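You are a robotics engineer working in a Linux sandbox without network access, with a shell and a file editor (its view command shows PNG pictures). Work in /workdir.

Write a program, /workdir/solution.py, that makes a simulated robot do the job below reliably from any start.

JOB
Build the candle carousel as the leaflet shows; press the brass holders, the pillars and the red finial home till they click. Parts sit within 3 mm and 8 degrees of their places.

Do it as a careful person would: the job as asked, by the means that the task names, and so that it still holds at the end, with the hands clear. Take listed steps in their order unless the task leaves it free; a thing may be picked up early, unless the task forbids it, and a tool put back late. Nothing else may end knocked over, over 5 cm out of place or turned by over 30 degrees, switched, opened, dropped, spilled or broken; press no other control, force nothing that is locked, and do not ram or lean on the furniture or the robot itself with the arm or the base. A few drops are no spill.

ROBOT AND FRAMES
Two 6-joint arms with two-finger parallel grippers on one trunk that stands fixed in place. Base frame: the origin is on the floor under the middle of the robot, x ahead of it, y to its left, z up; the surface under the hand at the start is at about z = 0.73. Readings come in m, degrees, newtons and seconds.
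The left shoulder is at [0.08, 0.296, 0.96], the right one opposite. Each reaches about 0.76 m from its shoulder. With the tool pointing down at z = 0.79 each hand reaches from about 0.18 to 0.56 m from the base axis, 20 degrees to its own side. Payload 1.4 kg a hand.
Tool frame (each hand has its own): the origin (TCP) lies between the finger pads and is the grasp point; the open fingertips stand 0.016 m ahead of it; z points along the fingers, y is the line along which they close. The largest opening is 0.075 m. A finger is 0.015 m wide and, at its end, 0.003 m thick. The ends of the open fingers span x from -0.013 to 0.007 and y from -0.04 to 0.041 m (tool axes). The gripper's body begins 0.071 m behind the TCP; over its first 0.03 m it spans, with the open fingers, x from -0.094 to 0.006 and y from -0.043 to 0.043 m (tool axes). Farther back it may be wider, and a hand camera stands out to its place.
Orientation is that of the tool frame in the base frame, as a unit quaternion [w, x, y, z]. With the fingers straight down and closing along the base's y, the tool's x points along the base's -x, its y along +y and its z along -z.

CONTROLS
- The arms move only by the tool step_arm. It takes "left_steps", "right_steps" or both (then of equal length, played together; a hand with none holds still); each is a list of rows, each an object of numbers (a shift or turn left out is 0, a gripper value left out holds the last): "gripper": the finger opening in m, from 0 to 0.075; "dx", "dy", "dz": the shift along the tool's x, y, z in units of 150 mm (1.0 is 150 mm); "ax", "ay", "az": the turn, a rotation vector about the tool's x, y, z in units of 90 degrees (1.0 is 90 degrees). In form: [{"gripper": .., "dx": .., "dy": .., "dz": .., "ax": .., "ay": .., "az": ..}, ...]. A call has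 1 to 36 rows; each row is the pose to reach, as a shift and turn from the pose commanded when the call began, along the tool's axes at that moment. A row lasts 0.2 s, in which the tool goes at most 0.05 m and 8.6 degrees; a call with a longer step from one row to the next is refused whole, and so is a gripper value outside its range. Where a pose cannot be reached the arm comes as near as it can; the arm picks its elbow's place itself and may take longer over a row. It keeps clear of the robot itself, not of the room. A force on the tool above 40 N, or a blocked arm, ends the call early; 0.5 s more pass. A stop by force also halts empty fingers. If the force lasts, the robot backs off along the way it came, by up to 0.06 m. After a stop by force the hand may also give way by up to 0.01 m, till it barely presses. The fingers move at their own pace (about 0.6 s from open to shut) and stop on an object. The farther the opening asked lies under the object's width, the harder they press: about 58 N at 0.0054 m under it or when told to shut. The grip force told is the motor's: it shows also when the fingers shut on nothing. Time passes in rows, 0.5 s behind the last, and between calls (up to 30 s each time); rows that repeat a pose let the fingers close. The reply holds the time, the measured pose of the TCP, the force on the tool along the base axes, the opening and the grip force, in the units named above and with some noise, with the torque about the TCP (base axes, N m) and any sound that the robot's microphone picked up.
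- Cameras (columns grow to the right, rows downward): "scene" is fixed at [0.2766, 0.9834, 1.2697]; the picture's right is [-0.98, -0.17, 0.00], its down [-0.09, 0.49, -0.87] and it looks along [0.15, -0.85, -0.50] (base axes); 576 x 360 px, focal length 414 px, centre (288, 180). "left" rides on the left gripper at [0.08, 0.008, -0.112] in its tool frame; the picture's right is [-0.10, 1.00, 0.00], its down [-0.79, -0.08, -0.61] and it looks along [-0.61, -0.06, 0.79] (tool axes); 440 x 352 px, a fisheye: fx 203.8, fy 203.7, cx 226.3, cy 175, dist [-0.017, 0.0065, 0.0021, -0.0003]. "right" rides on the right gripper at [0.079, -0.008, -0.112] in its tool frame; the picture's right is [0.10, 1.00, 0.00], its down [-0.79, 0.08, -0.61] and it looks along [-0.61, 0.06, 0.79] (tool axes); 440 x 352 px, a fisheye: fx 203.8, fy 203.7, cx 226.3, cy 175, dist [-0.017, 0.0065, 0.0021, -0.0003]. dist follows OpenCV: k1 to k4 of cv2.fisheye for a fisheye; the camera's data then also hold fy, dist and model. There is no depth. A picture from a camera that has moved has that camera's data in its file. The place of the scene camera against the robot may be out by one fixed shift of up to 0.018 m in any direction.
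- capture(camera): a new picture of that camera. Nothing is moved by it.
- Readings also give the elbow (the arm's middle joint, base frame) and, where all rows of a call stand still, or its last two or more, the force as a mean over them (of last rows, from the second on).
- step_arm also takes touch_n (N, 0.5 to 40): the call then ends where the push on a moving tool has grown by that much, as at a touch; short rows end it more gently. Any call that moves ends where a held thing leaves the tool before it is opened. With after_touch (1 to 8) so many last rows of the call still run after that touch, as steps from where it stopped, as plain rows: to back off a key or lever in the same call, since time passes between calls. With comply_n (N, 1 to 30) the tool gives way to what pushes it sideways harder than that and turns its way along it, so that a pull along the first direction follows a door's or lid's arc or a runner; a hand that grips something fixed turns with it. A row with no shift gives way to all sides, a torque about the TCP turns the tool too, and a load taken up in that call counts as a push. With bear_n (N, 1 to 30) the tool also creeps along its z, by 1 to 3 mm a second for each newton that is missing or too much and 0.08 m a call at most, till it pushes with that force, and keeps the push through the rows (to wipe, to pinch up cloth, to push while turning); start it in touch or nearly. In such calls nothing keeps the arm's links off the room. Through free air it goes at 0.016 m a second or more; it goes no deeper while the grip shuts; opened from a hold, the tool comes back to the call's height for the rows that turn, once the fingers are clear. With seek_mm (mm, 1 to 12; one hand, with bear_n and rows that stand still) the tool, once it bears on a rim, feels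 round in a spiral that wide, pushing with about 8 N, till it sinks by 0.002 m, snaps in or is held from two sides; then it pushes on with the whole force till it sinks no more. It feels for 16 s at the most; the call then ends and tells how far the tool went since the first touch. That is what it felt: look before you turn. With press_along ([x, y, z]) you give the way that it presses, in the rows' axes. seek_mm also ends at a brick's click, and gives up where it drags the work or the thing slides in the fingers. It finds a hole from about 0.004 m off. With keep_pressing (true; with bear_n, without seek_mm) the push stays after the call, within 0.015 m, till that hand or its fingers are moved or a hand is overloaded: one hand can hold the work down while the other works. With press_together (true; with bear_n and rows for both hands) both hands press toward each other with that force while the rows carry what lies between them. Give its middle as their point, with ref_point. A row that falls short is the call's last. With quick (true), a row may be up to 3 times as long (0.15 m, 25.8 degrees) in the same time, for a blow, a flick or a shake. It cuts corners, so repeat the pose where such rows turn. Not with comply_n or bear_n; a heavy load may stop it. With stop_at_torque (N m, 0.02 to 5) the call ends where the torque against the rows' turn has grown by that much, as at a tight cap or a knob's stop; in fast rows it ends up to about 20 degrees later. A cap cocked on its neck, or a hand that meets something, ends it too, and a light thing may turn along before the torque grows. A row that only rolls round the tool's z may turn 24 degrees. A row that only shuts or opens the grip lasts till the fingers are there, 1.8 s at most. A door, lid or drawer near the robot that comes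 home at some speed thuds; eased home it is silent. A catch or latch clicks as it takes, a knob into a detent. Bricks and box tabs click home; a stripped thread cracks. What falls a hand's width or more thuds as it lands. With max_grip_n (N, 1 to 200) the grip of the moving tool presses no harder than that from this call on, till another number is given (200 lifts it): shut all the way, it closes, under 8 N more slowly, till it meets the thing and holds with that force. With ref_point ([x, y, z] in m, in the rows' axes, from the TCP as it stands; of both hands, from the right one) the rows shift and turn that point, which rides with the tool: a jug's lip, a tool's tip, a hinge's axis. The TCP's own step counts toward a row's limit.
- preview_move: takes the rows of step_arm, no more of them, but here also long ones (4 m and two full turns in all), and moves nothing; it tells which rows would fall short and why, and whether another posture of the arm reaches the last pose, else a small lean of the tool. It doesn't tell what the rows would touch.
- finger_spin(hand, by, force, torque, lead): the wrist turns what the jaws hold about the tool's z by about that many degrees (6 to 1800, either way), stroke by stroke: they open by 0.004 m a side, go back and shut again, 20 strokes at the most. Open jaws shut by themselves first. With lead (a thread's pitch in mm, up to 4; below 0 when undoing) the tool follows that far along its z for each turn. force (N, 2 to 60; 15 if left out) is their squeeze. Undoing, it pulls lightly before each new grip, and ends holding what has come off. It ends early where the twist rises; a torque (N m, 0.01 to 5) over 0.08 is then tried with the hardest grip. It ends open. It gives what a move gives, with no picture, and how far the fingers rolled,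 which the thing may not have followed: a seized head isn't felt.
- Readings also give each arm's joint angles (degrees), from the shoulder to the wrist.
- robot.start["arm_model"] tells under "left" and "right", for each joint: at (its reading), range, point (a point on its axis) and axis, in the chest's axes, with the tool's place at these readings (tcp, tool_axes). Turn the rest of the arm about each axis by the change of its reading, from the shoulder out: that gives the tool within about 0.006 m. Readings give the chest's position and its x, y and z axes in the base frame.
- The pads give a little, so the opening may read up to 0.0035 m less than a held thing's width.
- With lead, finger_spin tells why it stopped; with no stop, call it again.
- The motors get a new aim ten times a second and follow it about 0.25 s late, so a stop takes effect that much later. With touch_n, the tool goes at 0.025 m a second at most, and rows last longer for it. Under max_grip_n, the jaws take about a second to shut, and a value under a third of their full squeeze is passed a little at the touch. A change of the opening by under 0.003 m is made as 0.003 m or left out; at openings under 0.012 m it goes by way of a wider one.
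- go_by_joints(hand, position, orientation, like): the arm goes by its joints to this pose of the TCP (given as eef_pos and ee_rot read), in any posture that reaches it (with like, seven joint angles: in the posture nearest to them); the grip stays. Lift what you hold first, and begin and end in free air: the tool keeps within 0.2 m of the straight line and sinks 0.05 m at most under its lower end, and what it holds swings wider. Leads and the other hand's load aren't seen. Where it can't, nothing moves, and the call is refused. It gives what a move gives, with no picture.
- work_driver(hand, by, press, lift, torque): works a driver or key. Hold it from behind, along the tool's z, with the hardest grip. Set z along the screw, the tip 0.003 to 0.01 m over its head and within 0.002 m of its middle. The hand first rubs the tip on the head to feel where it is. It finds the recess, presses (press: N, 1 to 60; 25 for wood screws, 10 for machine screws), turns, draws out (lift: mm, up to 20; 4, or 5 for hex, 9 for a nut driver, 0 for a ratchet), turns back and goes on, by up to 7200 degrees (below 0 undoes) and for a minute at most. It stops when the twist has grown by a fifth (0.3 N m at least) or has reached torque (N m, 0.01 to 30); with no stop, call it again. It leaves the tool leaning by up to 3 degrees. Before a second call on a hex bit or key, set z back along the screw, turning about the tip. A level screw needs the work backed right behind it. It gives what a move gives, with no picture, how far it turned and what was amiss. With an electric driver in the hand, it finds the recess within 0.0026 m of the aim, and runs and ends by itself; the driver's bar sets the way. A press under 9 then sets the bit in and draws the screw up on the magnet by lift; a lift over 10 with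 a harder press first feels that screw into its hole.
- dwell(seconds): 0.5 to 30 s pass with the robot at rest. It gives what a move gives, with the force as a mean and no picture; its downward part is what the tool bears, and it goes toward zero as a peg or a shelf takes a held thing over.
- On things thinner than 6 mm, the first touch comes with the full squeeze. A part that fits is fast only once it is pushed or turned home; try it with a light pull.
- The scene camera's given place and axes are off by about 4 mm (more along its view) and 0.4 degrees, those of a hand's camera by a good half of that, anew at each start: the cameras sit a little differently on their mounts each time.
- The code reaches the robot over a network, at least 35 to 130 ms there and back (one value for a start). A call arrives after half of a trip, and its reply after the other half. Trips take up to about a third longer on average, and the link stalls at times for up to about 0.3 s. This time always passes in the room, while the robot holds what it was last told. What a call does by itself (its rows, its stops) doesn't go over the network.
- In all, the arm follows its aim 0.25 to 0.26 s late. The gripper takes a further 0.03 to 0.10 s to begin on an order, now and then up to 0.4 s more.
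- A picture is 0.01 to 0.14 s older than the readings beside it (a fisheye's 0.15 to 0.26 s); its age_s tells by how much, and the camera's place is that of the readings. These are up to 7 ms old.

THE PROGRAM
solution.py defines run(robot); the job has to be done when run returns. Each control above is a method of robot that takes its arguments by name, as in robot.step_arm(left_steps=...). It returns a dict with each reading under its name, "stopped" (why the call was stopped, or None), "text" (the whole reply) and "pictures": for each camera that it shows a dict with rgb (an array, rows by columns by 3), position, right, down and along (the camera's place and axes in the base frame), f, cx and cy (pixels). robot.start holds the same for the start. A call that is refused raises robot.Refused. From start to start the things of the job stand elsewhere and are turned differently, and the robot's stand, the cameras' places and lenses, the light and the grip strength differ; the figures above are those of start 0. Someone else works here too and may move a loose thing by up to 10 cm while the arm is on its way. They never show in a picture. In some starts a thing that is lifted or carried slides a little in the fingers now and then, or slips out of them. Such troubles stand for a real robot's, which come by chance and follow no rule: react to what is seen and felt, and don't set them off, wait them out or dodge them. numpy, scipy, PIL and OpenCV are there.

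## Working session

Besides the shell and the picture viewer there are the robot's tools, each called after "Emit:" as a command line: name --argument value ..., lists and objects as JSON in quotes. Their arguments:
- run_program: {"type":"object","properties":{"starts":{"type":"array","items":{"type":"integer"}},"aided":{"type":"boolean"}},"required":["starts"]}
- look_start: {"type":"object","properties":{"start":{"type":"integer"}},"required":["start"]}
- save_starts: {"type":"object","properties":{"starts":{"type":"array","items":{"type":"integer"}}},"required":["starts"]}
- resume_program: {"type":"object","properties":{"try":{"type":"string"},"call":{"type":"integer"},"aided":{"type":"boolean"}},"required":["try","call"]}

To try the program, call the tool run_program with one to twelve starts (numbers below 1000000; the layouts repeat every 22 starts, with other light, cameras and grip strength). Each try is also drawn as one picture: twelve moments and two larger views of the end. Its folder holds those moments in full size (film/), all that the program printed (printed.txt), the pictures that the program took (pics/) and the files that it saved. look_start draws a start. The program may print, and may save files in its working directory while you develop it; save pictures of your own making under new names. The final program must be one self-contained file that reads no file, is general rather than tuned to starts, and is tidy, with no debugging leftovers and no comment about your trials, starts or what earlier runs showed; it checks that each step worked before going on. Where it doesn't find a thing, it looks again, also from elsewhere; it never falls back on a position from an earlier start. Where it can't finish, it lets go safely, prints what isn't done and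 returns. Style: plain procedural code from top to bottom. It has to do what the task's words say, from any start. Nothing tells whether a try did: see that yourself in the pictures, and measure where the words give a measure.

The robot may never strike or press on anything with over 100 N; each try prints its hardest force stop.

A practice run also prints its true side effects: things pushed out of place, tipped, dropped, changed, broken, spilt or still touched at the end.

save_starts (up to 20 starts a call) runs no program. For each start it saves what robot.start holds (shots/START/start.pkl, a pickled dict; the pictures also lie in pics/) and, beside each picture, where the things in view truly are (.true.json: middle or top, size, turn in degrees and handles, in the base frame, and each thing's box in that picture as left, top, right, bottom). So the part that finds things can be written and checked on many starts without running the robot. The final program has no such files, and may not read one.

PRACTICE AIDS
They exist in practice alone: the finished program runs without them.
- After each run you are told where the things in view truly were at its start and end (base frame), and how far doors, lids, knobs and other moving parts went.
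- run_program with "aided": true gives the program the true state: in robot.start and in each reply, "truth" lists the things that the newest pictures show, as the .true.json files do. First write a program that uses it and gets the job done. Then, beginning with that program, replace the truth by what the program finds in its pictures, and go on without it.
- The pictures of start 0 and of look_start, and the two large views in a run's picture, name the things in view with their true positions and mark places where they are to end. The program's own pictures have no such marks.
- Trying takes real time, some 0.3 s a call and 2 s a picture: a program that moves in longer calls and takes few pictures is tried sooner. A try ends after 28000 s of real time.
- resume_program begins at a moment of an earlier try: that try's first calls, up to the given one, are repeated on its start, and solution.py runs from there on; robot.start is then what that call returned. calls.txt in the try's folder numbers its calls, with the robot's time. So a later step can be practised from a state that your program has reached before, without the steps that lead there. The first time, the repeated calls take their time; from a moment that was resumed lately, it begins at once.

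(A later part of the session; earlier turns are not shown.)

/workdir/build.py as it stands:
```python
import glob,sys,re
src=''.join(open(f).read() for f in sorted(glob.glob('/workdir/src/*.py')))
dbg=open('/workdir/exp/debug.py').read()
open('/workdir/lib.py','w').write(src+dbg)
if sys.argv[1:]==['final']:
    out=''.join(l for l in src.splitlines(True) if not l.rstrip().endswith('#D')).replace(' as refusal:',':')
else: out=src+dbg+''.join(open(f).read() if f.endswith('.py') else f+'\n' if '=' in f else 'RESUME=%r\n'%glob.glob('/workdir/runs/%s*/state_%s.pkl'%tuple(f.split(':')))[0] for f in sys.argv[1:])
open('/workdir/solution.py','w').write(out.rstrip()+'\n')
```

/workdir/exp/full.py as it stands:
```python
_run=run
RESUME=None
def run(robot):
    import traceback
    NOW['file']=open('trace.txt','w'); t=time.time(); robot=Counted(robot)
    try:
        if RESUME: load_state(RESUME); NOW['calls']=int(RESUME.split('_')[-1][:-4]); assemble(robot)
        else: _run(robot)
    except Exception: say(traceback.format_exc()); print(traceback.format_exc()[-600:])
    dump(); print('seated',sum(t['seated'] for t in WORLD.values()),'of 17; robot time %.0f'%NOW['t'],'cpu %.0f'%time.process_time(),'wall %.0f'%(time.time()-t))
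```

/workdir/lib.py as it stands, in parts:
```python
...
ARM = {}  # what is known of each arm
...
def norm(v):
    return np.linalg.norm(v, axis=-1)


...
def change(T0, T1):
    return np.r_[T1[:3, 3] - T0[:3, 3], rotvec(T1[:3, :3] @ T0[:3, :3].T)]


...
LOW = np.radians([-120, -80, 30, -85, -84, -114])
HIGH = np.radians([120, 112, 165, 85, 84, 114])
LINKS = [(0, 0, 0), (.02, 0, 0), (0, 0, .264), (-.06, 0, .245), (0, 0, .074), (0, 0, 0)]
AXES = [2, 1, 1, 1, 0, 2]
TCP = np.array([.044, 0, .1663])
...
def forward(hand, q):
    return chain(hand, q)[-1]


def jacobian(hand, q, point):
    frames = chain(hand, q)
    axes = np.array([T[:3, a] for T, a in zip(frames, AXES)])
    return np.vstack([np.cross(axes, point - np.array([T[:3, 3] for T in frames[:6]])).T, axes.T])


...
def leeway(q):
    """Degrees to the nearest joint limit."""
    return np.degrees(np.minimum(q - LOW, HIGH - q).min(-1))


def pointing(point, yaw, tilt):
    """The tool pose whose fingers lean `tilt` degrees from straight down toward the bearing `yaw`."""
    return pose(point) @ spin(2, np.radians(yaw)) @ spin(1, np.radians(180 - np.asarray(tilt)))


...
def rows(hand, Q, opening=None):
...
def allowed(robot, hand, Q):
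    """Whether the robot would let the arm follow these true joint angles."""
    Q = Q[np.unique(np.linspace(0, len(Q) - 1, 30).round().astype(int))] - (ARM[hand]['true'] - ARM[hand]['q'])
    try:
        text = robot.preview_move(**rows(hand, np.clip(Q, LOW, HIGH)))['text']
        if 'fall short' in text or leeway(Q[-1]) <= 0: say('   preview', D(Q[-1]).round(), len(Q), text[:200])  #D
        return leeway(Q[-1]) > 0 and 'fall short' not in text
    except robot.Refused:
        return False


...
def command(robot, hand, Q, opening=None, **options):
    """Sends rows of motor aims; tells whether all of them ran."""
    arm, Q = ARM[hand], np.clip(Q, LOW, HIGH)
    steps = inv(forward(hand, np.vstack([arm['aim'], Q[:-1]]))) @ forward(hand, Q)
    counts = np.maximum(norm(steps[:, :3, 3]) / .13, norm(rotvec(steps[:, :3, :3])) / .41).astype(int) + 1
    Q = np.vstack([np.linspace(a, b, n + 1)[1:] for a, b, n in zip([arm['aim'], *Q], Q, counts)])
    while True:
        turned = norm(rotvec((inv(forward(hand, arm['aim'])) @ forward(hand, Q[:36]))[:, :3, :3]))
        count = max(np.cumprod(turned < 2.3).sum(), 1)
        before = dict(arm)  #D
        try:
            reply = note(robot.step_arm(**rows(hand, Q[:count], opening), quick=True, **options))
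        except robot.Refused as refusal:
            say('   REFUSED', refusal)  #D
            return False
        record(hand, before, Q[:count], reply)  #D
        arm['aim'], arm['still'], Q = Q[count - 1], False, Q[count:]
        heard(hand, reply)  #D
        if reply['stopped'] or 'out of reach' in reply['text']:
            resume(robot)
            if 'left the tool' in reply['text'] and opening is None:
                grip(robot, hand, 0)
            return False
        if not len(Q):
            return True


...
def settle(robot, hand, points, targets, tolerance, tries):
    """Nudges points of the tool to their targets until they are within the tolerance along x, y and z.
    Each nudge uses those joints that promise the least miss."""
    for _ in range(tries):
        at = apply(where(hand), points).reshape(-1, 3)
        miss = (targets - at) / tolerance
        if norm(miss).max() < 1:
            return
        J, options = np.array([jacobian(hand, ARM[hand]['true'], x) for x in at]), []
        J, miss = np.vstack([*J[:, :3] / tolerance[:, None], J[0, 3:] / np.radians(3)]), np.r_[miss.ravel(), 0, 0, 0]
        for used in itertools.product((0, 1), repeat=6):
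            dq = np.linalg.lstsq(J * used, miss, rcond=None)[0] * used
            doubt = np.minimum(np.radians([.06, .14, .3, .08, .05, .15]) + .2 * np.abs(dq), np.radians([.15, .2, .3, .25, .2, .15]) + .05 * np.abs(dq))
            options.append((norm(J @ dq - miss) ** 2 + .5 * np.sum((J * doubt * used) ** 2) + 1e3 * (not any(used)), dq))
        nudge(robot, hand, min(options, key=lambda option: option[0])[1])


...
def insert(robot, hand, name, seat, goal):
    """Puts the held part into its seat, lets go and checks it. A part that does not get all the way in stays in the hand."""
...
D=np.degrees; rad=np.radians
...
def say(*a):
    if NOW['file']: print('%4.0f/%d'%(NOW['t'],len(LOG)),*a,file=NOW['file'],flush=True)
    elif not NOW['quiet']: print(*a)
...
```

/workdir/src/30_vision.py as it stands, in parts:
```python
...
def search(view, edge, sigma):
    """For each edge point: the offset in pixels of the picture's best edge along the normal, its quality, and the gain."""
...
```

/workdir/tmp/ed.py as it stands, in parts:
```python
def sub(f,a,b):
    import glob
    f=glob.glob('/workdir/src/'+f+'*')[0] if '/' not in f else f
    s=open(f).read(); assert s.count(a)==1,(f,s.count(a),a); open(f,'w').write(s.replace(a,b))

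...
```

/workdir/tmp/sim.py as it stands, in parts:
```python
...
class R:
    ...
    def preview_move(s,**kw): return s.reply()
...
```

```bash
cd /workdir && grep -n "look" exp/debug.py exp/full.py | head; grep -c " look " runs/030_*/trace.txt runs/029_*/trace.txt | head -30; cat exp/debug.py
```

```text
exp/debug.py:35:_look=look
exp/debug.py:36:def look(robot,hand,bare=False,touched=False):
exp/debug.py:37:    T0=where(hand); b0=where('base'); v=keep(_look(robot,hand,bare,touched),hand); x=mm(change(T0,where(hand))); b=mm(change(b0,where('base')))[[0,1,5]]
exp/debug.py:38:    if v['fit']<.4 or norm(x[:3])>4 or norm(b)>1: say('   look',hand,'fit %.2f'%v['fit'],'innov',x.round(1),'base',b.round(1))
runs/030_start66/trace.txt:39
runs/030_start69/trace.txt:39
runs/030_start70/trace.txt:30
runs/030_start71/trace.txt:11
runs/030_start74/trace.txt:29
runs/030_start75/trace.txt:32
runs/030_start77/trace.txt:60
runs/030_start78/trace.txt:26
runs/030_start81/trace.txt:27
runs/030_start82/trace.txt:96
runs/030_start85/trace.txt:33
runs/030_start87/trace.txt:33
runs/029_start44/trace.txt:45
runs/029_start48/trace.txt:34
runs/029_start49/trace.txt:21
runs/029_start52/trace.txt:41
runs/029_start53/trace.txt:42
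runs/029_start54/trace.txt:51
runs/029_start56/trace.txt:33
runs/029_start59/trace.txt:60
runs/029_start60/trace.txt:9
runs/029_start61/trace.txt:12
runs/029_start64/trace.txt:53
runs/029_start65/trace.txt:19
import pickle,time,os
np.set_printoptions(precision=2,suppress=True,linewidth=200)
D=np.degrees; rad=np.radians
LOG=[]; NOW=dict(t=0,tag='',file=None,quiet=False)
def mm(x): return np.r_[x[:3]*1000,D(x[3:])]
def say(*a):
    if NOW['file']: print('%4.0f/%d'%(NOW['t'],len(LOG)),*a,file=NOW['file'],flush=True)
    elif not NOW['quiet']: print(*a)
def heard(hand,r):
    NOW['t']=r['time']; x=[l for l in r['text'].split('\n') if l.strip() and not l.startswith(('left_','right_','chest','time')) and 'joints allow' not in l and 'stops so far' not in l]
    if x or r['stopped']: say('   !!',hand,r['stopped'],x,'F',ARM[hand]['force'])
def keep(view,tag=''):
    slim={n:{k:v for k,v in t.items() if k!='views'}|{'views':[]} for n,t in WORLD.items()}
    LOG.append(dict(tag=tag,view={k:(v.astype(np.uint8) if k=='image' else v) for k,v in view.items() if k!='colours'},world=pickle.loads(pickle.dumps(slim)),arm=pickle.loads(pickle.dumps(ARM))))
    if NOW['file'] and len(LOG)>3: flush(len(LOG)-4)
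    return view
def flush(i):
    if LOG[i] is not None:
        with open('log.pkl','ab') as f: pickle.dump(LOG[i],f)
        LOG[i]=None
MOVES=[]
def record(hand,before,Q,reply):
    import sys
    f=sys._getframe(2); tags=[]
    while f and len(tags)<4: tags.append(f.f_code.co_name); f=f.f_back
    MOVES.append(dict(hand=hand,tags=tags,q0=before['q'],aim0=before['aim'],lag=before['lag'],sag=before['sag'],Q=Q,q1=ARM[hand]['q'],F=ARM[hand]['force'],stopped=reply['stopped'],t=reply['time'],load=[t['kind'] for t in WORLD.values() if t['parent']==hand]))
def rekeep(n):
    for l in LOG[-n:]:
        l['world']=pickle.loads(pickle.dumps({n:{k:v for k,v in t.items() if k!='views'}|{'views':[]} for n,t in WORLD.items()}))
        l['view']['T']=where(l['view']['hand'])@ARM[l['view']['hand']]['mount']
def dump():
    for i in range(len(LOG)): flush(i)
    pickle.dump(MOVES,open('moves.pkl','wb'))
cv2.setNumThreads(1)
_look=look
def look(robot,hand,bare=False,touched=False):
    T0=where(hand); b0=where('base'); v=keep(_look(robot,hand,bare,touched),hand); x=mm(change(T0,where(hand))); b=mm(change(b0,where('base')))[[0,1,5]]
    if v['fit']<.4 or norm(x[:3])>4 or norm(b)>1: say('   look',hand,'fit %.2f'%v['fit'],'innov',x.round(1),'base',b.round(1))
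    return v
def rel(name): 
    T=inv(where('kit'))@where(name); return '%s t%.0f h%.0f'%((T[:3,3]*1000).round(),angle(T[:3,2],UP),D(np.arctan2(T[1,2],T[0,2])))
def lean_of(G): return 'lean %.0f/%.0f at %s'%(D(np.arctan2(-G[2,0],-G[2,2])),D(np.arcsin(G[2,1])),(apply(G,PAD)*1000).round())
def offset_now(name): return offset(name,NOW['seat'])
def checkpoint(tag):
    if NOW['file']:
        w={n:dict(t,views=[{k:(x.astype(np.uint8) if k=='image' else x) for k,x in v.items() if k!='colours'} for v in t['views']]) for n,t in WORLD.items()}
        pickle.dump((w,ARM,RNG.bit_generator.state),open('state_%d.pkl'%NOW['calls'],'wb')); say('== call',NOW['calls'],tag)
def load_state(path):
    w,a,r=pickle.load(open(path,'rb')); WORLD.clear(); WORLD.update(w); ARM.update(a); RNG.bit_generator.state=r
    for t in WORLD.values():
        for v in t['views']:
            v['image']=v['image'].astype(np.float32); g=np.log(cv2.GaussianBlur(v['image'],(0,0),.6)+10); v['colours']=np.dstack([g[...,0]-g[...,1],g[...,1]-g[...,2],g.mean(2)])
class Counted:
    def __init__(s,r): s.r=r; s.start=r.start; s.Refused=r.Refused
    def __getattr__(s,k):
        def f(**kw):
            NOW['calls']+=1; return getattr(s.r,k)(**kw)
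        return f
NOW['calls']=0

def audit(views):
    out=[]
    for n,t in WORLD.items():
        if t['seated'] and t['kind'] not in ('holder','pillar'):
            total,area=cover(n,views,[evidence(v,(n,)) for v in views]); out.append('%s %.2f/%.0f'%(n.replace(' ',''),total/(area+30),area))
    if out: say('   audit',' '.join(out))
```

```bash
cd /workdir && python - <<'E'
import glob,re,numpy as np
n=0
for f in sorted(glob.glob('runs/029_*/trace.txt')+glob.glob('runs/030_*/trace.txt')):
    L=open(f).read().splitlines()
    for i,l in enumerate(L):
        if re.search(r'  at (\w+).*share',l):
            n+=1
            idx=l.split()[0].split('/')[1]
            looks=[x for x in L[max(i-3,0):i] if ' look ' in x and x.split()[0].split('/')[1]==idx]
            if looks or 'crossbar' in l: print(f[5:16],re.sub(' +',' ',l)[:110],'|',re.sub(' +',' ',looks[0])[14:60] if looks else '')
print(n)
E
```

```text
029_start44 1621/219 at crossbar share 0.80 cover 0.67 [ 0.1 -0.5 -0.2 -0. 0. -0. ] miss [ 1.15 2.48 -5.77] | 
029_start44 1798/251 at finial share 0.68 cover 0.79 [-0.1 0.4 0.2 -0.4 -0.3 0.4] miss [-0.08 -2.61 -1.51] | right fit 0.32 innov [-0.1 -0.6 -0.5 -0. 0. -0
029_start48 1750/219 at crossbar share 0.71 cover -0.07 [ 0.1 -0.2 0.1 -0.1 -0.2 -0.1] miss [ 1.24 3.04 -1.38] | 
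029_start49 1456/210 at crossbar share 0.65 cover 0.31 [ 0.2 0.2 -0.3 0. 0.2 0.2] miss [ 2.11 -6.16 -2.86] | right fit 0.35 innov [ 0.3 1.7 -0.4 0. -0. 0.1
029_start52 1437/188 at crossbar share 0.63 cover 0.23 [ 0. 0.3 -0.1 -0. 0.4 -0.1] miss [ 1.41 -2.54 -2.26] | right fit 0.36 innov [ 1.2 0.1 0.5 0. 0. -0.1]
029_start53 1589/237 at crossbar share 0.61 cover -0.14 [ 0.1 0.7 -0.2 0.1 -0.5 0. ] miss [-5.12 -2.06 -2.31] | 
029_start54 1544/208 at crossbar share 0.66 cover 0.54 [ 0.2 -0.1 -0. 0.1 -0.4 0. ] miss [-1.12 -4.13 -5.31] | 
029_start54 1676/237 at crossbar share 0.81 cover 0.79 [ 0.2 0.1 0. 0.2 -1.6 -0. ] miss [-0.3 2.24 -3.27] | 
029_start54 1742/252 at crossbar share 0.52 cover 0.22 [ 0.2 0.2 0.3 0.4 -1.2 -0.1] miss [-0.95 -1.76 -4.27] | 
029_start54 1812/267 at crossbar share 0.44 cover 0.66 [ 0.2 -1.7 -0. 0.4 -2.6 -0.1] miss [-4.4 0.32 -4.18] | 
029_start54 1881/282 at crossbar share 0.55 cover 0.28 [ 0. -0.2 0.1 0.1 -0.8 -0.2] miss [ 0.35 -0.75 -3.32] | 
029_start54 1949/297 at crossbar share 0.21 cover -0.03 [-2.2 -0.1 0.2 -0.6 -0.5 2.2] miss [-5.21 -2.33 -3.71] | 
029_start56 1669/228 at crossbar share 0.58 cover -0.17 [ 0.1 0.6 -0.2 0.1 -0.4 0. ] miss [ 0.65 -1.44 -1.96] | right fit 0.39 innov [ 0.6 0.6 -0.1 -0.1 -0.1 
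029_start59  956/149 at turntable share 0.62 cover 0.38 [-0.1 0.3 0.2 -0.2 0.1 -0.1] miss [-1.73 0.57 -2.47] | right fit 0.37 innov [ 0.9 0.7 0.3 0. -0.2 -0.
029_start59 2284/325 at crossbar share 0.66 cover 0.02 [ 0.1 0.1 -0. 0. -0.8 0. ] miss [-1.31 -0.51 -4.68] | 
029_start59 2422/352 at crossbar share 0.85 cover 0.83 [ 0. 0.1 -0. 0.1 -0.1 0. ] miss [-0.88 1.11 -4.77] | 
029_start59 2489/367 at crossbar share 0.69 cover 0.32 [ 0.2 -0.1 -0.4 -0.4 -0.8 -0.2] miss [-0.26 1.92 -4.21] | 
029_start64 1790/282 at crossbar share 0.72 cover -0.12 [ 0.2 -0. 0. 0. -1.1 -0. ] miss [-0.79 -1.12 -3.87] | 
029_start65  664/97 at turntable share 0.64 cover 0.64 [ 0.2 0.1 0.3 -0.1 -0.1 0.1] miss [ 1.88 4.61 -2.39] | ight fit 0.32 innov [ 0.5 0.2 -0.5 0. 0. -0.1]
030_start66 1724/232 at crossbar share 0.75 cover 0.09 [ 0. 0. 0. -0.1 -0. -0. ] miss [-0.33 -2.96 -1.12] | 
030_start66 1778/237 at crossbar share 0.76 cover 0.69 [-0.1 0.2 0.5 -0. 0.2 -0.1] miss [-0.49 0.73 -2.1 ] | 
030_start66 2102/305 at finial share 0.77 cover 0.83 [-0.4 0.3 0.2 -0.7 -0.4 -0.3] miss [-0.37 1.97 -0.83] | right fit 0.32 innov [-0.4 0. -0.2 -0.1 0. 0. 
030_start69 1705/229 at crossbar share 0.66 cover -0.12 [ 0.1 0.1 -0. 0. -0.7 0.1] miss [ 0.33 -0.59 -1.36] | 
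030_start69 1840/242 at crossbar share 0.69 cover 0.50 [-0.1 -0.1 -0. 0.1 0.1 -0. ] miss [-0.49 1.44 -1.39] | 
030_start70 1857/251 at crossbar share 0.67 cover 0.05 [ 0.1 -0.1 0.1 -0. -0.4 0. ] miss [ 0.64 -0.37 -2.68] | 
030_start70 2249/324 at finial share 0.83 cover 0.84 [-0.1 -0. 0.2 0.6 0.9 0.3] miss [-1.38 1.32 -1.96] | right fit 0.40 innov [ 0.1 -0.3 -0.9 -0. 0.1 -
030_start74 1323/174 at crossbar share 0.39 cover -0.42 [ 0.1 0.2 -0. 0.1 -0.3 -0. ] miss [ 0.17 -3.44 -1.5 ] | right fit 0.18 innov [ 0.1 0.1 0. 0. -0. 0. ] 
030_start75 1699/232 at crossbar share 0.48 cover -0.41 [-0.1 -0. 0.2 0.1 0.1 0.1] miss [ 1.49 0.9 -0.11] | 
030_start77  558/77 at pillar 1 share 0.81 cover 0.41 [ 0.3 -0.5 -0.3 0. 0.2 -0. ] miss [-4.75 4.2 -2.3 ] | eft fit 0.67 innov [ 4.2 1.8 -0.4 0. -0.3 0.4]
030_start77 1385/195 at crossbar share 0.54 cover 0.22 [-0.1 -0.5 0. -0.1 0.4 0. ] miss [ 1.85 0.82 -1.2 ] | 
030_start78 1297/177 at crossbar share 0.59 cover -0.18 [ 0.2 0.8 -0.3 0.1 -0.1 0.1] miss [ 1.01 -0.37 -0.94] | 
030_start81  684/84 at turntable share 0.67 cover 0.25 [-0.3 0.4 0.4 -0.1 0.1 -0. ] miss [-0.08 -0.24 -1.82] | ight fit 0.38 innov [ 0.6 0.3 0.1 -0. -0. -0.1
030_start81 1409/186 at crossbar share 0.69 cover -0.05 [ 0.1 0.5 -0.2 0.1 0.1 -0.1] miss [ 0.78 -0.17 -1.97] | 
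030_start82 1700/234 at crossbar share 0.42 cover -0.57 [ 0.1 0.5 -0. 0.1 -0.6 -0. ] miss [ 5.35 -1.24 3.12] | right fit 0.35 innov [-1.2 1. 0.7 0.2 -0.3 -0.
030_start85 1636/208 at crossbar share 0.62 cover -0.01 [ 0. 0.2 -0.1 0.3 0.4 0.1] miss [-0.69 -0.09 -1.44] | right fit 0.33 innov [ 1.4 0.2 -0.1 0.1 -0.1 0
030_start85 1706/213 at crossbar share 0.76 cover 0.74 [-0. -0.2 -0.3 0.6 -0.4 0.1] miss [-0.25 1.3 -2.31] | 
030_start87 1429/183 at crossbar share 0.33 cover -0.42 [ 0. -0.1 0.1 -0. -0.7 -0. ] miss [ 0.9 -4.95 -9.76] | right fit 0.34 innov [ 5.5 0.6 -0.3 0. -1.2 0.
461
```

```bash
cd /workdir && cat tmp/show.py; python tmp/show.py 030_start87 2 110 2 181:crossbar 182:crossbar
```

```text
"""show.py run out half zoom idx[:name] ...   crops of logged views with the model's edges; half=0 -> whole picture"""
import sys,pickle,glob; sys.path.insert(0,'/workdir')
from lib import *
def load(run):
    f=open(glob.glob(f'/workdir/runs/{run}*/log.pkl')[0],'rb'); L=[]
    while f.peek(1): L.append(pickle.load(f))
    return L[0] if isinstance(L[0],list) else L
def restore(l):
    WORLD.clear(); WORLD.update(pickle.loads(pickle.dumps(l['world']))); ARM.update(pickle.loads(pickle.dumps(l['arm'])))
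    v=dict(l['view']); v['image']=v['image'].astype(np.float32); g=np.log(cv2.GaussianBlur(v['image'],(0,0),.6)+10)
    v['colours']=np.dstack([g[...,0]-g[...,1],g[...,1]-g[...,2],g.mean(2)]); return v
def paint(v,half,k,name=None,dots=True,text=''):
    im=cv2.resize(v['image'].astype(np.uint8)[...,::-1],None,fx=k,fy=k,interpolation=cv2.INTER_CUBIC)
    if dots:
        scene=bodies(VISIBLE); e=edges(v,scene,[i for i,b in enumerate(scene) if b['role']!='backdrop'],2)
        for p in project(v,e['X']): cv2.circle(im,tuple(np.round((p+.5)*k-.5).astype(int)),int(k>3),(255,255,0),-1)
    if half:
        if isinstance(name,str) and name not in WORLD: name=None
        u=project(v,apply(where(name),SHAPES[WORLD[name]['kind']][0]['middle'])) if isinstance(name,str) else project(v,np.array(name)) if name is not None else np.array([226,150])
        im=cv2.getRectSubPix(im,(int(2*half*k),)*2,tuple((u+.5)*k))
    else: im=im[:int(235*k)]
    im=im[::-1,::-1].copy(); cv2.putText(im,text,(3,12),0,.45,(0,255,255),1); return im
def sheet(ims,cols,out='/workdir/tmp/a.png'):
    ims=list(ims)
    while len(ims)%cols and len(ims)>cols: ims.append(ims[0]*0)
    cv2.imwrite(out,np.vstack([np.hstack(ims[i:i+cols]) for i in range(0,len(ims),cols)]))
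if __name__=='__main__':
    L=load(sys.argv[1])
    if len(sys.argv)==2: print([(i,l['tag']) for i,l in enumerate(L)]); sys.exit()
    cols,half,k=int(sys.argv[2]),float(sys.argv[3]),float(sys.argv[4]); ims=[]
    for a in sys.argv[5:]:
        i,_,name=a.partition(':'); dots=not i.endswith('n'); i=int(i.rstrip('n')); v=restore(L[i])
        ims.append(paint(v,half,k,name.replace('_',' ') or None,dots,f"{i} {L[i]['tag']}"))
    sheet(ims,cols)
```

View /workdir/tmp/a.png

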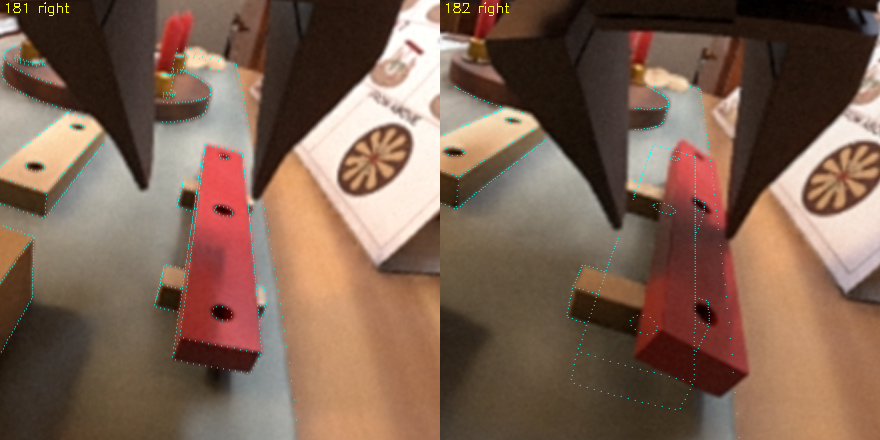

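```bash
cd /workdir && cp -r src tmp/src_ctx12a && cat tmp/ed.py && python - <<'E'
import sys; sys.path.insert(0,'tmp')
from ed import *
# 1. confine
sub('10','''HIGH = np.radians([120, 112, 165, 85, 84, 114])
''','''HIGH = np.radians([120, 112, 165, 85, 84, 114])
SPARE = np.radians([5, 4, 5, 2, 3, 3])  # how far beyond these limits a motor may still be aimed
''')
sub('10','''def pointing(point''','''def confine(hand, q):
    """The joint angles within the motors' range that come nearest to the pose at q, above all in height."""
    T, weight = forward(hand, q), np.array([1, 1, 4, .3, .3, .3])
    for _ in range(4):
        free = (q > LOW - SPARE) & (q < HIGH + SPARE)
        if free.all():
            break
        q = np.clip(q, LOW - SPARE, HIGH + SPARE)
        now = forward(hand, q)
        q = q + free * np.linalg.lstsq(jacobian(hand, q, now[:3, 3]) * free * weight[:, None], change(now, T) * weight, rcond=.01)[0]
    return np.clip(q, LOW - SPARE, HIGH + SPARE)


def pointing(point''')
sub('50','arm, Q = ARM[hand], np.clip(Q, LOW, HIGH)','arm, Q = ARM[hand], np.array([confine(hand, q) for q in Q])')
sub('50','''            options.append((norm(J @ dq - miss) ** 2 + .5 * np.sum((J * doubt * used) ** 2) + 1e3 * (not any(used)), dq))''',
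'''            barred = not any(used) or leeway(ARM[hand]['q'] + dq) < min(leeway(ARM[hand]['q']), -1)
            options.append((norm(J @ dq - miss) ** 2 + .5 * np.sum((J * doubt * used) ** 2) + 1e3 * barred, dq))''')
sub('50','''        text = robot.preview_move(**rows(hand, np.clip(Q, LOW, HIGH)))['text']
        if 'fall short' in text or leeway(Q[-1]) <= 0: say('   preview', D(Q[-1]).round(), len(Q), text[:200])  #D
        return leeway(Q[-1]) > 0 and 'fall short' not in text
    except robot.Refused:
        return False
''','''        text = robot.preview_move(**rows(hand, np.clip(Q, LOW, HIGH)))['text']
    except robot.Refused:
        return False
    if 'fall short' in text or leeway(Q[-1]) <= 0: say('   preview', D(Q[-1]).round(), len(Q), text[:200])  #D
    return leeway(Q[-1]) > 0 and 'fall short' not in text
''')
E
grep -h "preview" runs/030_*/trace.txt | tr -s ' ' | cut -c1-230 | head -40; cat tmp/guard.py | head -40
```

```text
def sub(f,a,b):
    import glob
    f=glob.glob('/workdir/src/'+f+'*')[0] if '/' not in f else f
    s=open(f).read(); assert s.count(a)==1,(f,s.count(a),a); open(f,'w').write(s.replace(a,b))

def swap(f,name,new):
    import glob,re
    f=glob.glob('/workdir/src/'+f+'*')[0]; s=open(f).read()
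    m=re.search(r'^def %s\(.*?(?=\n\n\n|\Z)'%name,s,re.S|re.M); assert m,name
    open(f,'w').write(s[:m.start()]+new.strip('\n')+s[m.end():])
1119/146 preview [-22. 13. 136. 28. 10. 86.] 30 left hand would fall short: row 5, 6 (row 5: the arm would meet the other arm; short by 0.01 m and 1.0 degrees; another posture of the arm reaches the last pose)
1599/213 preview [-32. 18. 112. 22. -12. -18.] 27 left hand would fall short: row 3, 4, 5, 6 (row 3: the arm would meet the other arm; short by 0.007 m and 0.0 degrees; another posture of the arm reaches the last pose)
1599/213 preview [-32. 18. 112. 22. -12. -18.] 25 left hand would fall short: row 3, 4, 5 (row 3: the arm would meet the other arm; short by 0.008 m and 0.0 degrees; another posture of the arm reaches the last pose)
1599/213 preview [-32. 18. 112. 22. -12. -18.] 27 left hand would fall short: row 3, 4, 5, 6 (row 3: the arm would meet the other arm; short by 0.007 m and 0.0 degrees; another posture of the arm reaches the last pose)
1599/213 preview [-32. 18. 112. 22. -12. -18.] 25 left hand would fall short: row 3, 4, 5 (row 3: the arm would meet the other arm; short by 0.008 m and 0.0 degrees; another posture of the arm reaches the last pose)
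1599/213 preview [-32. 18. 112. 22. -12. -18.] 25 left hand would fall short: row 3, 4, 5 (row 3: the arm would meet the other arm; short by 0.008 m and 0.0 degrees; another posture of the arm reaches the last pose)
1599/213 preview [-32. 18. 112. 22. -12. -18.] 27 left hand would fall short: row 3, 4, 5, 6 (row 3: the arm would meet the other arm; short by 0.007 m and 0.0 degrees; another posture of the arm reaches the last pose)
1599/213 preview [-32. 18. 112. 22. -12. -18.] 25 left hand would fall short: row 3, 4, 5 (row 3: the arm would meet the other arm; short by 0.008 m and 0.0 degrees; another posture of the arm reaches the last pose)
1599/213 preview [-32. 18. 112. 22. -12. -18.] 27 left hand would fall short: row 3, 4, 5, 6 (row 3: the arm would meet the other arm; short by 0.007 m and 0.0 degrees; another posture of the arm reaches the last pose)
1599/213 preview [-32. 18. 112. 22. -12. -18.] 25 left hand would fall short: row 3, 4, 5 (row 3: the arm would meet the other arm; short by 0.008 m and 0.0 degrees; another posture of the arm reaches the last pose)
1599/213 preview [-32. 18. 112. 22. -12. -18.] 25 left hand would fall short: row 3, 4, 5 (row 3: the arm would meet the other arm; short by 0.008 m and 0.0 degrees; another posture of the arm reaches the last pose)
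1599/213 preview [-32. 18. 112. 22. -12. -18.] 27 left hand would fall short: row 3, 4, 5, 6 (row 3: the arm would meet the other arm; short by 0.007 m and 0.0 degrees; another posture of the arm reaches the last pose)
1599/213 preview [-32. 18. 112. 22. -12. -18.] 25 left hand would fall short: row 3, 4, 5 (row 3: the arm would meet the other arm; short by 0.008 m and 0.0 degrees; another posture of the arm reaches the last pose)
1599/213 preview [-32. 18. 112. 22. -12. -18.] 27 left hand would fall short: row 3, 4, 5, 6 (row 3: the arm would meet the other arm; short by 0.007 m and 0.0 degrees; another posture of the arm reaches the last pose)
1599/213 preview [-32. 18. 112. 22. -12. -18.] 25 left hand would fall short: row 3, 4, 5 (row 3: the arm would meet the other arm; short by 0.008 m and 0.0 degrees; another posture of the arm reaches the last pose)
1599/213 preview [-32. 18. 112. 22. -12. -18.] 25 left hand would fall short: row 3, 4, 5 (row 3: the arm would meet the other arm; short by 0.008 m and 0.0 degrees; another posture of the arm reaches the last pose)
1599/213 preview [-32. 18. 112. 22. -12. -18.] 27 left hand would fall short: row 3, 4, 5, 6 (row 3: the arm would meet the other arm; short by 0.007 m and 0.0 degrees; another posture of the arm reaches the last pose)
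1599/213 preview [-32. 18. 112. 22. -12. -18.] 25 left hand would fall short: row 3, 4, 5 (row 3: the arm would meet the other arm; short by 0.008 m and 0.0 degrees; another posture of the arm reaches the last pose)
1599/213 preview [-32. 18. 112. 22. -12. -18.] 27 left hand would fall short: row 3, 4, 5, 6 (row 3: the arm would meet the other arm; short by 0.007 m and 0.0 degrees; another posture of the arm reaches the last pose)
1599/213 preview [-32. 18. 112. 22. -12. -18.] 25 left hand would fall short: row 3, 4, 5 (row 3: the arm would meet the other arm; short by 0.008 m and 0.0 degrees; another posture of the arm reaches the last pose)
1599/213 preview [-32. 18. 112. 22. -12. -18.] 25 left hand would fall short: row 3, 4, 5 (row 3: the arm would meet the other arm; short by 0.008 m and 0.0 degrees; another posture of the arm reaches the last pose)
1599/213 preview [-41. 34. 98. 12. -9. -9.] 19 left hand would fall short: row 3, 4, 5 (row 3: the arm would meet the other arm; short by 0.011 m and 0.0 degrees; another posture of the arm reaches the last pose)
1599/213 preview [-41. 34. 98. 12. -9. -9.] 19 left hand would fall short: row 3, 4, 5 (row 3: the arm would meet the other arm; short by 0.011 m and 0.0 degrees; another posture of the arm reaches the last pose)
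1599/213 preview [-41. 34. 98. 12. -9. -9.] 19 left hand would fall short: row 3, 4, 5 (row 3: the arm would meet the other arm; short by 0.011 m and 0.0 degrees; another posture of the arm reaches the last pose)
1599/213 preview [-41. 34. 98. 12. -9. -9.] 19 left hand would fall short: row 3, 4, 5 (row 3: the arm would meet the other arm; short by 0.011 m and 0.0 degrees; another posture of the arm reaches the last pose)
1599/213 preview [-41. 34. 98. 12. -9. -9.] 18 left hand would fall short: row 3, 4 (row 3: the arm would meet the other arm; short by 0.011 m and 0.0 degrees; another posture of the arm reaches the last pose)
1599/213 preview [-41. 34. 98. 12. -9. -9.] 18 left hand would fall short: row 3, 4 (row 3: the arm would meet the other arm; short by 0.011 m and 0.0 degrees; another posture of the arm reaches the last pose)
1599/213 preview [-42. 41. 86. 17. 6. 13.] 14 left hand would fall short: row 2, 3, 4 (row 2: the arm would meet the other arm; short by 0.003 m and 0.0 degrees; another posture of the arm reaches the last pose)
1599/213 preview [-42. 41. 86. 17. 6. 13.] 14 left hand would fall short: row 2, 3, 4 (row 2: the arm would meet the other arm; short by 0.003 m and 0.0 degrees; another posture of the arm reaches the last pose)
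1599/213 preview [-42. 41. 86. 17. 6. 13.] 14 left hand would fall short: row 2, 3, 4 (row 2: the arm would meet the other arm; short by 0.003 m and 0.0 degrees; another posture of the arm reaches the last pose)
1599/213 preview [-42. 41. 86. 17. 6. 13.] 14 left hand would fall short: row 2, 3, 4 (row 2: the arm would meet the other arm; short by 0.003 m and 0.0 degrees; another posture of the arm reaches the last pose)
1599/213 preview [-42. 41. 86. 17. 6. 13.] 14 left hand would fall short: row 2, 3, 4 (row 2: the arm would meet the other arm; short by 0.003 m and 0.0 degrees; another posture of the arm reaches the last pose)
1599/213 preview [-42. 41. 86. 17. 6. 13.] 14 left hand would fall short: row 2, 3, 4 (row 2: the arm would meet the other arm; short by 0.003 m and 0.0 degrees; another posture of the arm reaches the last pose)
1599/213 preview [-40. 39. 87. 26. -6. -7.] 17 left hand would fall short: row 3, 4 (row 3: the arm would meet the other arm; short by 0.01 m and 0.0 degrees; another posture of the arm reaches the last pose)
1599/213 preview [-40. 39. 87. 26. -6. -7.] 17 left hand would fall short: row 3, 4 (row 3: the arm would meet the other arm; short by 0.01 m and 0.0 degrees; another posture of the arm reaches the last pose)
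1599/213 preview [-40. 39. 87. 26. -6. -7.] 17 left hand would fall short: row 3, 4 (row 3: the arm would meet the other arm; short by 0.01 m and 0.0 degrees; another posture of the arm reaches the last pose)
1599/213 preview [-40. 39. 87. 26. -6. -7.] 17 left hand would fall short: row 3, 4 (row 3: the arm would meet the other arm; short by 0.01 m and 0.0 degrees; another posture of the arm reaches the last pose)
1599/213 preview [-40. 39. 87. 26. -6. -7.] 15 left hand would fall short: row 3, 4 (row 3: the arm would meet the other arm; short by 0.013 m and 0.0 degrees; another posture of the arm reaches the last pose)
1599/213 preview [-40. 39. 87. 26. -6. -7.] 15 left hand would fall short: row 3, 4 (row 3: the arm would meet the other arm; short by 0.013 m and 0.0 degrees; another posture of the arm reaches the last pose)
1599/213 preview [ 2. 31. 100. 23. -10. -15.] 30 left hand would fall short: row 3, 4, 5, 6, 7, 8, 9, 10 (row 3: the arm would meet the other arm; short by 0.011 m and 0.0 degrees; another posture of the arm reaches the last pose)
import sys,pickle,glob,re; sys.path.insert(0,'/workdir')
from lib import *
np.set_printoptions(precision=0,suppress=True,linewidth=200)
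for h in SIDE: ARM[h]=dict(error=np.zeros(20))
hits=[];ok=[]
for f in sorted(glob.glob('/workdir/runs/0[23]*/moves.pkl')):
    M=pickle.load(open(f,'rb')); tr=open(f.replace('moves.pkl','trace.txt')).read().splitlines()
    bad={(int(l.split('/')[0]),l.split('!! ')[1].split()[0]):l for l in tr if '!! ' in l and 'other arm' in l}
    last={}
    for m in M:
        h=m['hand']; o=OTHER[h]
        if o in last:
            sc=arm_bodies(o,last[o],.06); g=gaps(h,m['Q'],hand_balls(.05),sc,0,.1)*1000
            l=bad.get((int('%.0f'%m['t']),h))
            if l:
                r=re.search(r'\(row (\d+): the arm would meet the other arm; short by ([\d.]+)',l)
                if r:
                    i=min(int(r.group(1)),len(g))-1
                    X,rad=arm_balls(h,m['Q'][i],hand_balls(.05)); d=np.array([distance(b,X)-rad for b in sc]); a,b=np.unravel_index(d.argmin(),d.shape)
                    hits.append(g[i]); print(f.split('/')[-2],h,m['tags'][1],'gap %.0f before %.0f short %s'%(g[i],g[max(i-1,0)],r.group(2)),'body',a,'/',len(sc),'ball',b-len(X))
            else: ok.append(g.min())
        last[h]=m['q1']
print(np.percentile(hits,[0,25,50,75,90,100])); print(np.sort(ok)[:60])
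```

```bash
cd /workdir && python build.py exp/full.py >/dev/null && python tmp/guard.py
```

```text
026_start24 right settle gap 8 before 8 short 0.014 body 19 / 22 ball -21
026_start24 right enter gap 12 before 12 short 0.014 body 19 / 22 ball -21
026_start24 right enter gap 2 before 3 short 0.01 body 19 / 22 ball -1
026_start26 right enter gap -11 before -10 short 0.004 body 19 / 22 ball -13
026_start26 right enter gap -9 before -9 short 0.005 body 19 / 22 ball -13
026_start26 right enter gap -8 before -8 short 0.003 body 19 / 22 ball -13
026_start26 right enter gap -10 before -10 short 0.01 body 19 / 22 ball -13
026_start26 right enter gap -10 before -10 short 0.007 body 19 / 22 ball -13
026_start26 right enter gap -9 before -9 short 0.006 body 19 / 22 ball -13
026_start26 right enter gap -10 before -10 short 0.007 body 19 / 22 ball -13
026_start26 right settle gap -14 before 0 short 0.018 body 19 / 22 ball -13
026_start26 right enter gap -10 before -9 short 0.004 body 19 / 22 ball -13
026_start30 right glide gap -16 before -15 short 0.003 body 19 / 22 ball -2
026_start30 right glide gap -19 before -17 short 0.006 body 19 / 22 ball -2
026_start35 left glide gap -5 before -5 short 0.007 body 20 / 22 ball -13
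026_start35 left settle gap -10 before -10 short 0.007 body 20 / 22 ball -13
026_start35 left enter gap -20 before -21 short 0.009 body 20 / 22 ball -13
026_start35 left glide gap -5 before -2 short 0.004 body 19 / 22 ball -13
029_start48 left enter gap -25 before -24 short 0.012 body 20 / 22 ball -13
029_start53 left enter gap -10 before -10 short 0.006 body 6 / 22 ball -9
029_start60 left go gap -29 before -28 short 0.01 body 6 / 22 ball -9
029_start60 left go gap -29 before -27 short 0.003 body 6 / 22 ball -9
029_start60 left glide gap -36 before -32 short 0.005 body 5 / 22 ball -13
029_start60 left go gap -27 before -27 short 0.007 body 6 / 22 ball -13
029_start60 left go gap -27 before -27 short 0.009 body 6 / 22 ball -13
029_start60 left go gap -27 before -27 short 0.009 body 6 / 22 ball -13
029_start60 left go gap -27 before -27 short 0.008 body 6 / 22 ball -13
029_start60 left go gap -27 before -27 short 0.008 body 6 / 22 ball -13
029_start60 left go gap -27 before -27 short 0.009 body 6 / 22 ball -13
029_start60 left go gap -27 before -27 short 0.008 body 6 / 22 ball -13
029_start60 left go gap -27 before -27 short 0.01 body 6 / 22 ball -13
029_start60 left go gap -25 before -25 short 0.005 body 5 / 22 ball -13
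029_start60 left go gap -27 before -27 short 0.008 body 6 / 22 ball -13
029_start60 left go gap -27 before -27 short 0.008 body 6 / 22 ball -13
029_start60 left go gap -27 before -27 short 0.011 body 6 / 22 ball -13
029_start60 left go gap -27 before -27 short 0.008 body 6 / 22 ball -13
030_start66 left glide gap -14 before -12 short 0.004 body 19 / 22 ball -13
030_start66 left go gap -3 before -1 short 0.007 body 19 / 22 ball -13
030_start66 left glide gap -3 before -3 short 0.023 body 19 / 22 ball -13
030_start66 left glide gap 37 before 37 short 0.003 body 6 / 22 ball -6
030_start66 left enter gap 36 before 36 short 0.008 body 6 / 22 ball -6
030_start66 left enter gap 37 before 37 short 0.005 body 6 / 22 ball -6
030_start66 left glide gap 34 before 35 short 0.004 body 6 / 22 ball -6
030_start66 left enter gap 36 before 36 short 0.006 body 6 / 22 ball -6
030_start66 left enter gap 37 before 37 short 0.007 body 6 / 22 ball -6
030_start66 left glide gap 34 before 35 short 0.005 body 6 / 22 ball -6
030_start66 left enter gap 35 before 35 short 0.012 body 6 / 22 ball -6
030_start66 left enter gap 36 before 36 short 0.007 body 6 / 22 ball -6
030_start66 left glide gap 33 before 34 short 0.005 body 6 / 22 ball -6
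030_start66 left enter gap 36 before 36 short 0.003 body 6 / 22 ball -6
030_start70 right go gap -7 before -4 short 0.009 body 6 / 22 ball -49
030_start70 left glide gap -19 before -19 short 0.008 body 19 / 22 ball -13
030_start70 left glide gap -12 before -9 short 0.008 body 19 / 22 ball -13
030_start77 left glide gap -11 before -11 short 0.003 body 19 / 22 ball -13
030_start77 right go gap 9 before 12 short 0.006 body 6 / 22 ball -49
030_start77 left glide gap -6 before -6 short 0.006 body 19 / 22 ball -13
030_start78 right go gap 2 before 3 short 0.004 body 6 / 22 ball -49
030_start78 right go gap 8 before 8 short 0.005 body 6 / 22 ball -47
030_start82 left glide gap -12 before -11 short 0.003 body 20 / 22 ball -13
030_start82 left enter gap -21 before -19 short 0.007 body 20 / 22 ball -13
030_start82 right go gap -6 before -1 short 0.004 body 6 / 22 ball -49
030_start82 right glide gap -23 before -22 short 0.004 body 20 / 22 ball -1
030_start82 right settle gap -15 before -15 short 0.012 body 19 / 22 ball -1
030_start82 right glide gap -21 before -20 short 0.003 body 19 / 22 ball -1
030_start82 right settle gap -3 before -11 short 0.015 body 20 / 22 ball -13
030_start82 right settle gap -3 before -22 short 0.037 body 20 / 22 ball -13
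030_start82 right settle gap -26 before -26 short 0.007 body 20 / 22 ball -13
030_start82 right settle gap -26 before -26 short 0.004 body 20 / 22 ball -13
030_start82 right settle gap -26 before -26 short 0.006 body 20 / 22 ball -13
030_start82 right enter gap -17 before -17 short 0.026 body 20 / 22 ball -13
030_start82 right push gap -27 before -27 short 0.004 body 20 / 22 ball -13
030_start82 right glide gap -15 before -15 short 0.008 body 20 / 22 ball -13
030_start82 right glide gap -15 before -16 short 0.003 body 20 / 22 ball -13
030_start82 right glide gap -17 before -18 short 0.003 body 20 / 22 ball -13
030_start87 right glide gap -0 before -4 short 0.012 body 19 / 22 ball -13
030_start87 left go gap -18 before -16 short 0.005 body 19 / 22 ball -13
[-36. -25. -12.  -3.  35.  37.]
[-39. -37. -35. -34. -33. -33. -31. -31. -28. -27. -27. -27. -27. -26. -26. -26. -26. -26. -25. -25. -25. -25. -25. -24. -24. -23. -23. -23. -22. -22. -22. -21. -21. -20. -20. -19. -19. -19. -19.
 -19. -19. -19. -18. -18. -18. -18. -18. -18. -18. -18. -18. -17. -17. -17. -17. -17. -17. -17. -16. -16.]
```

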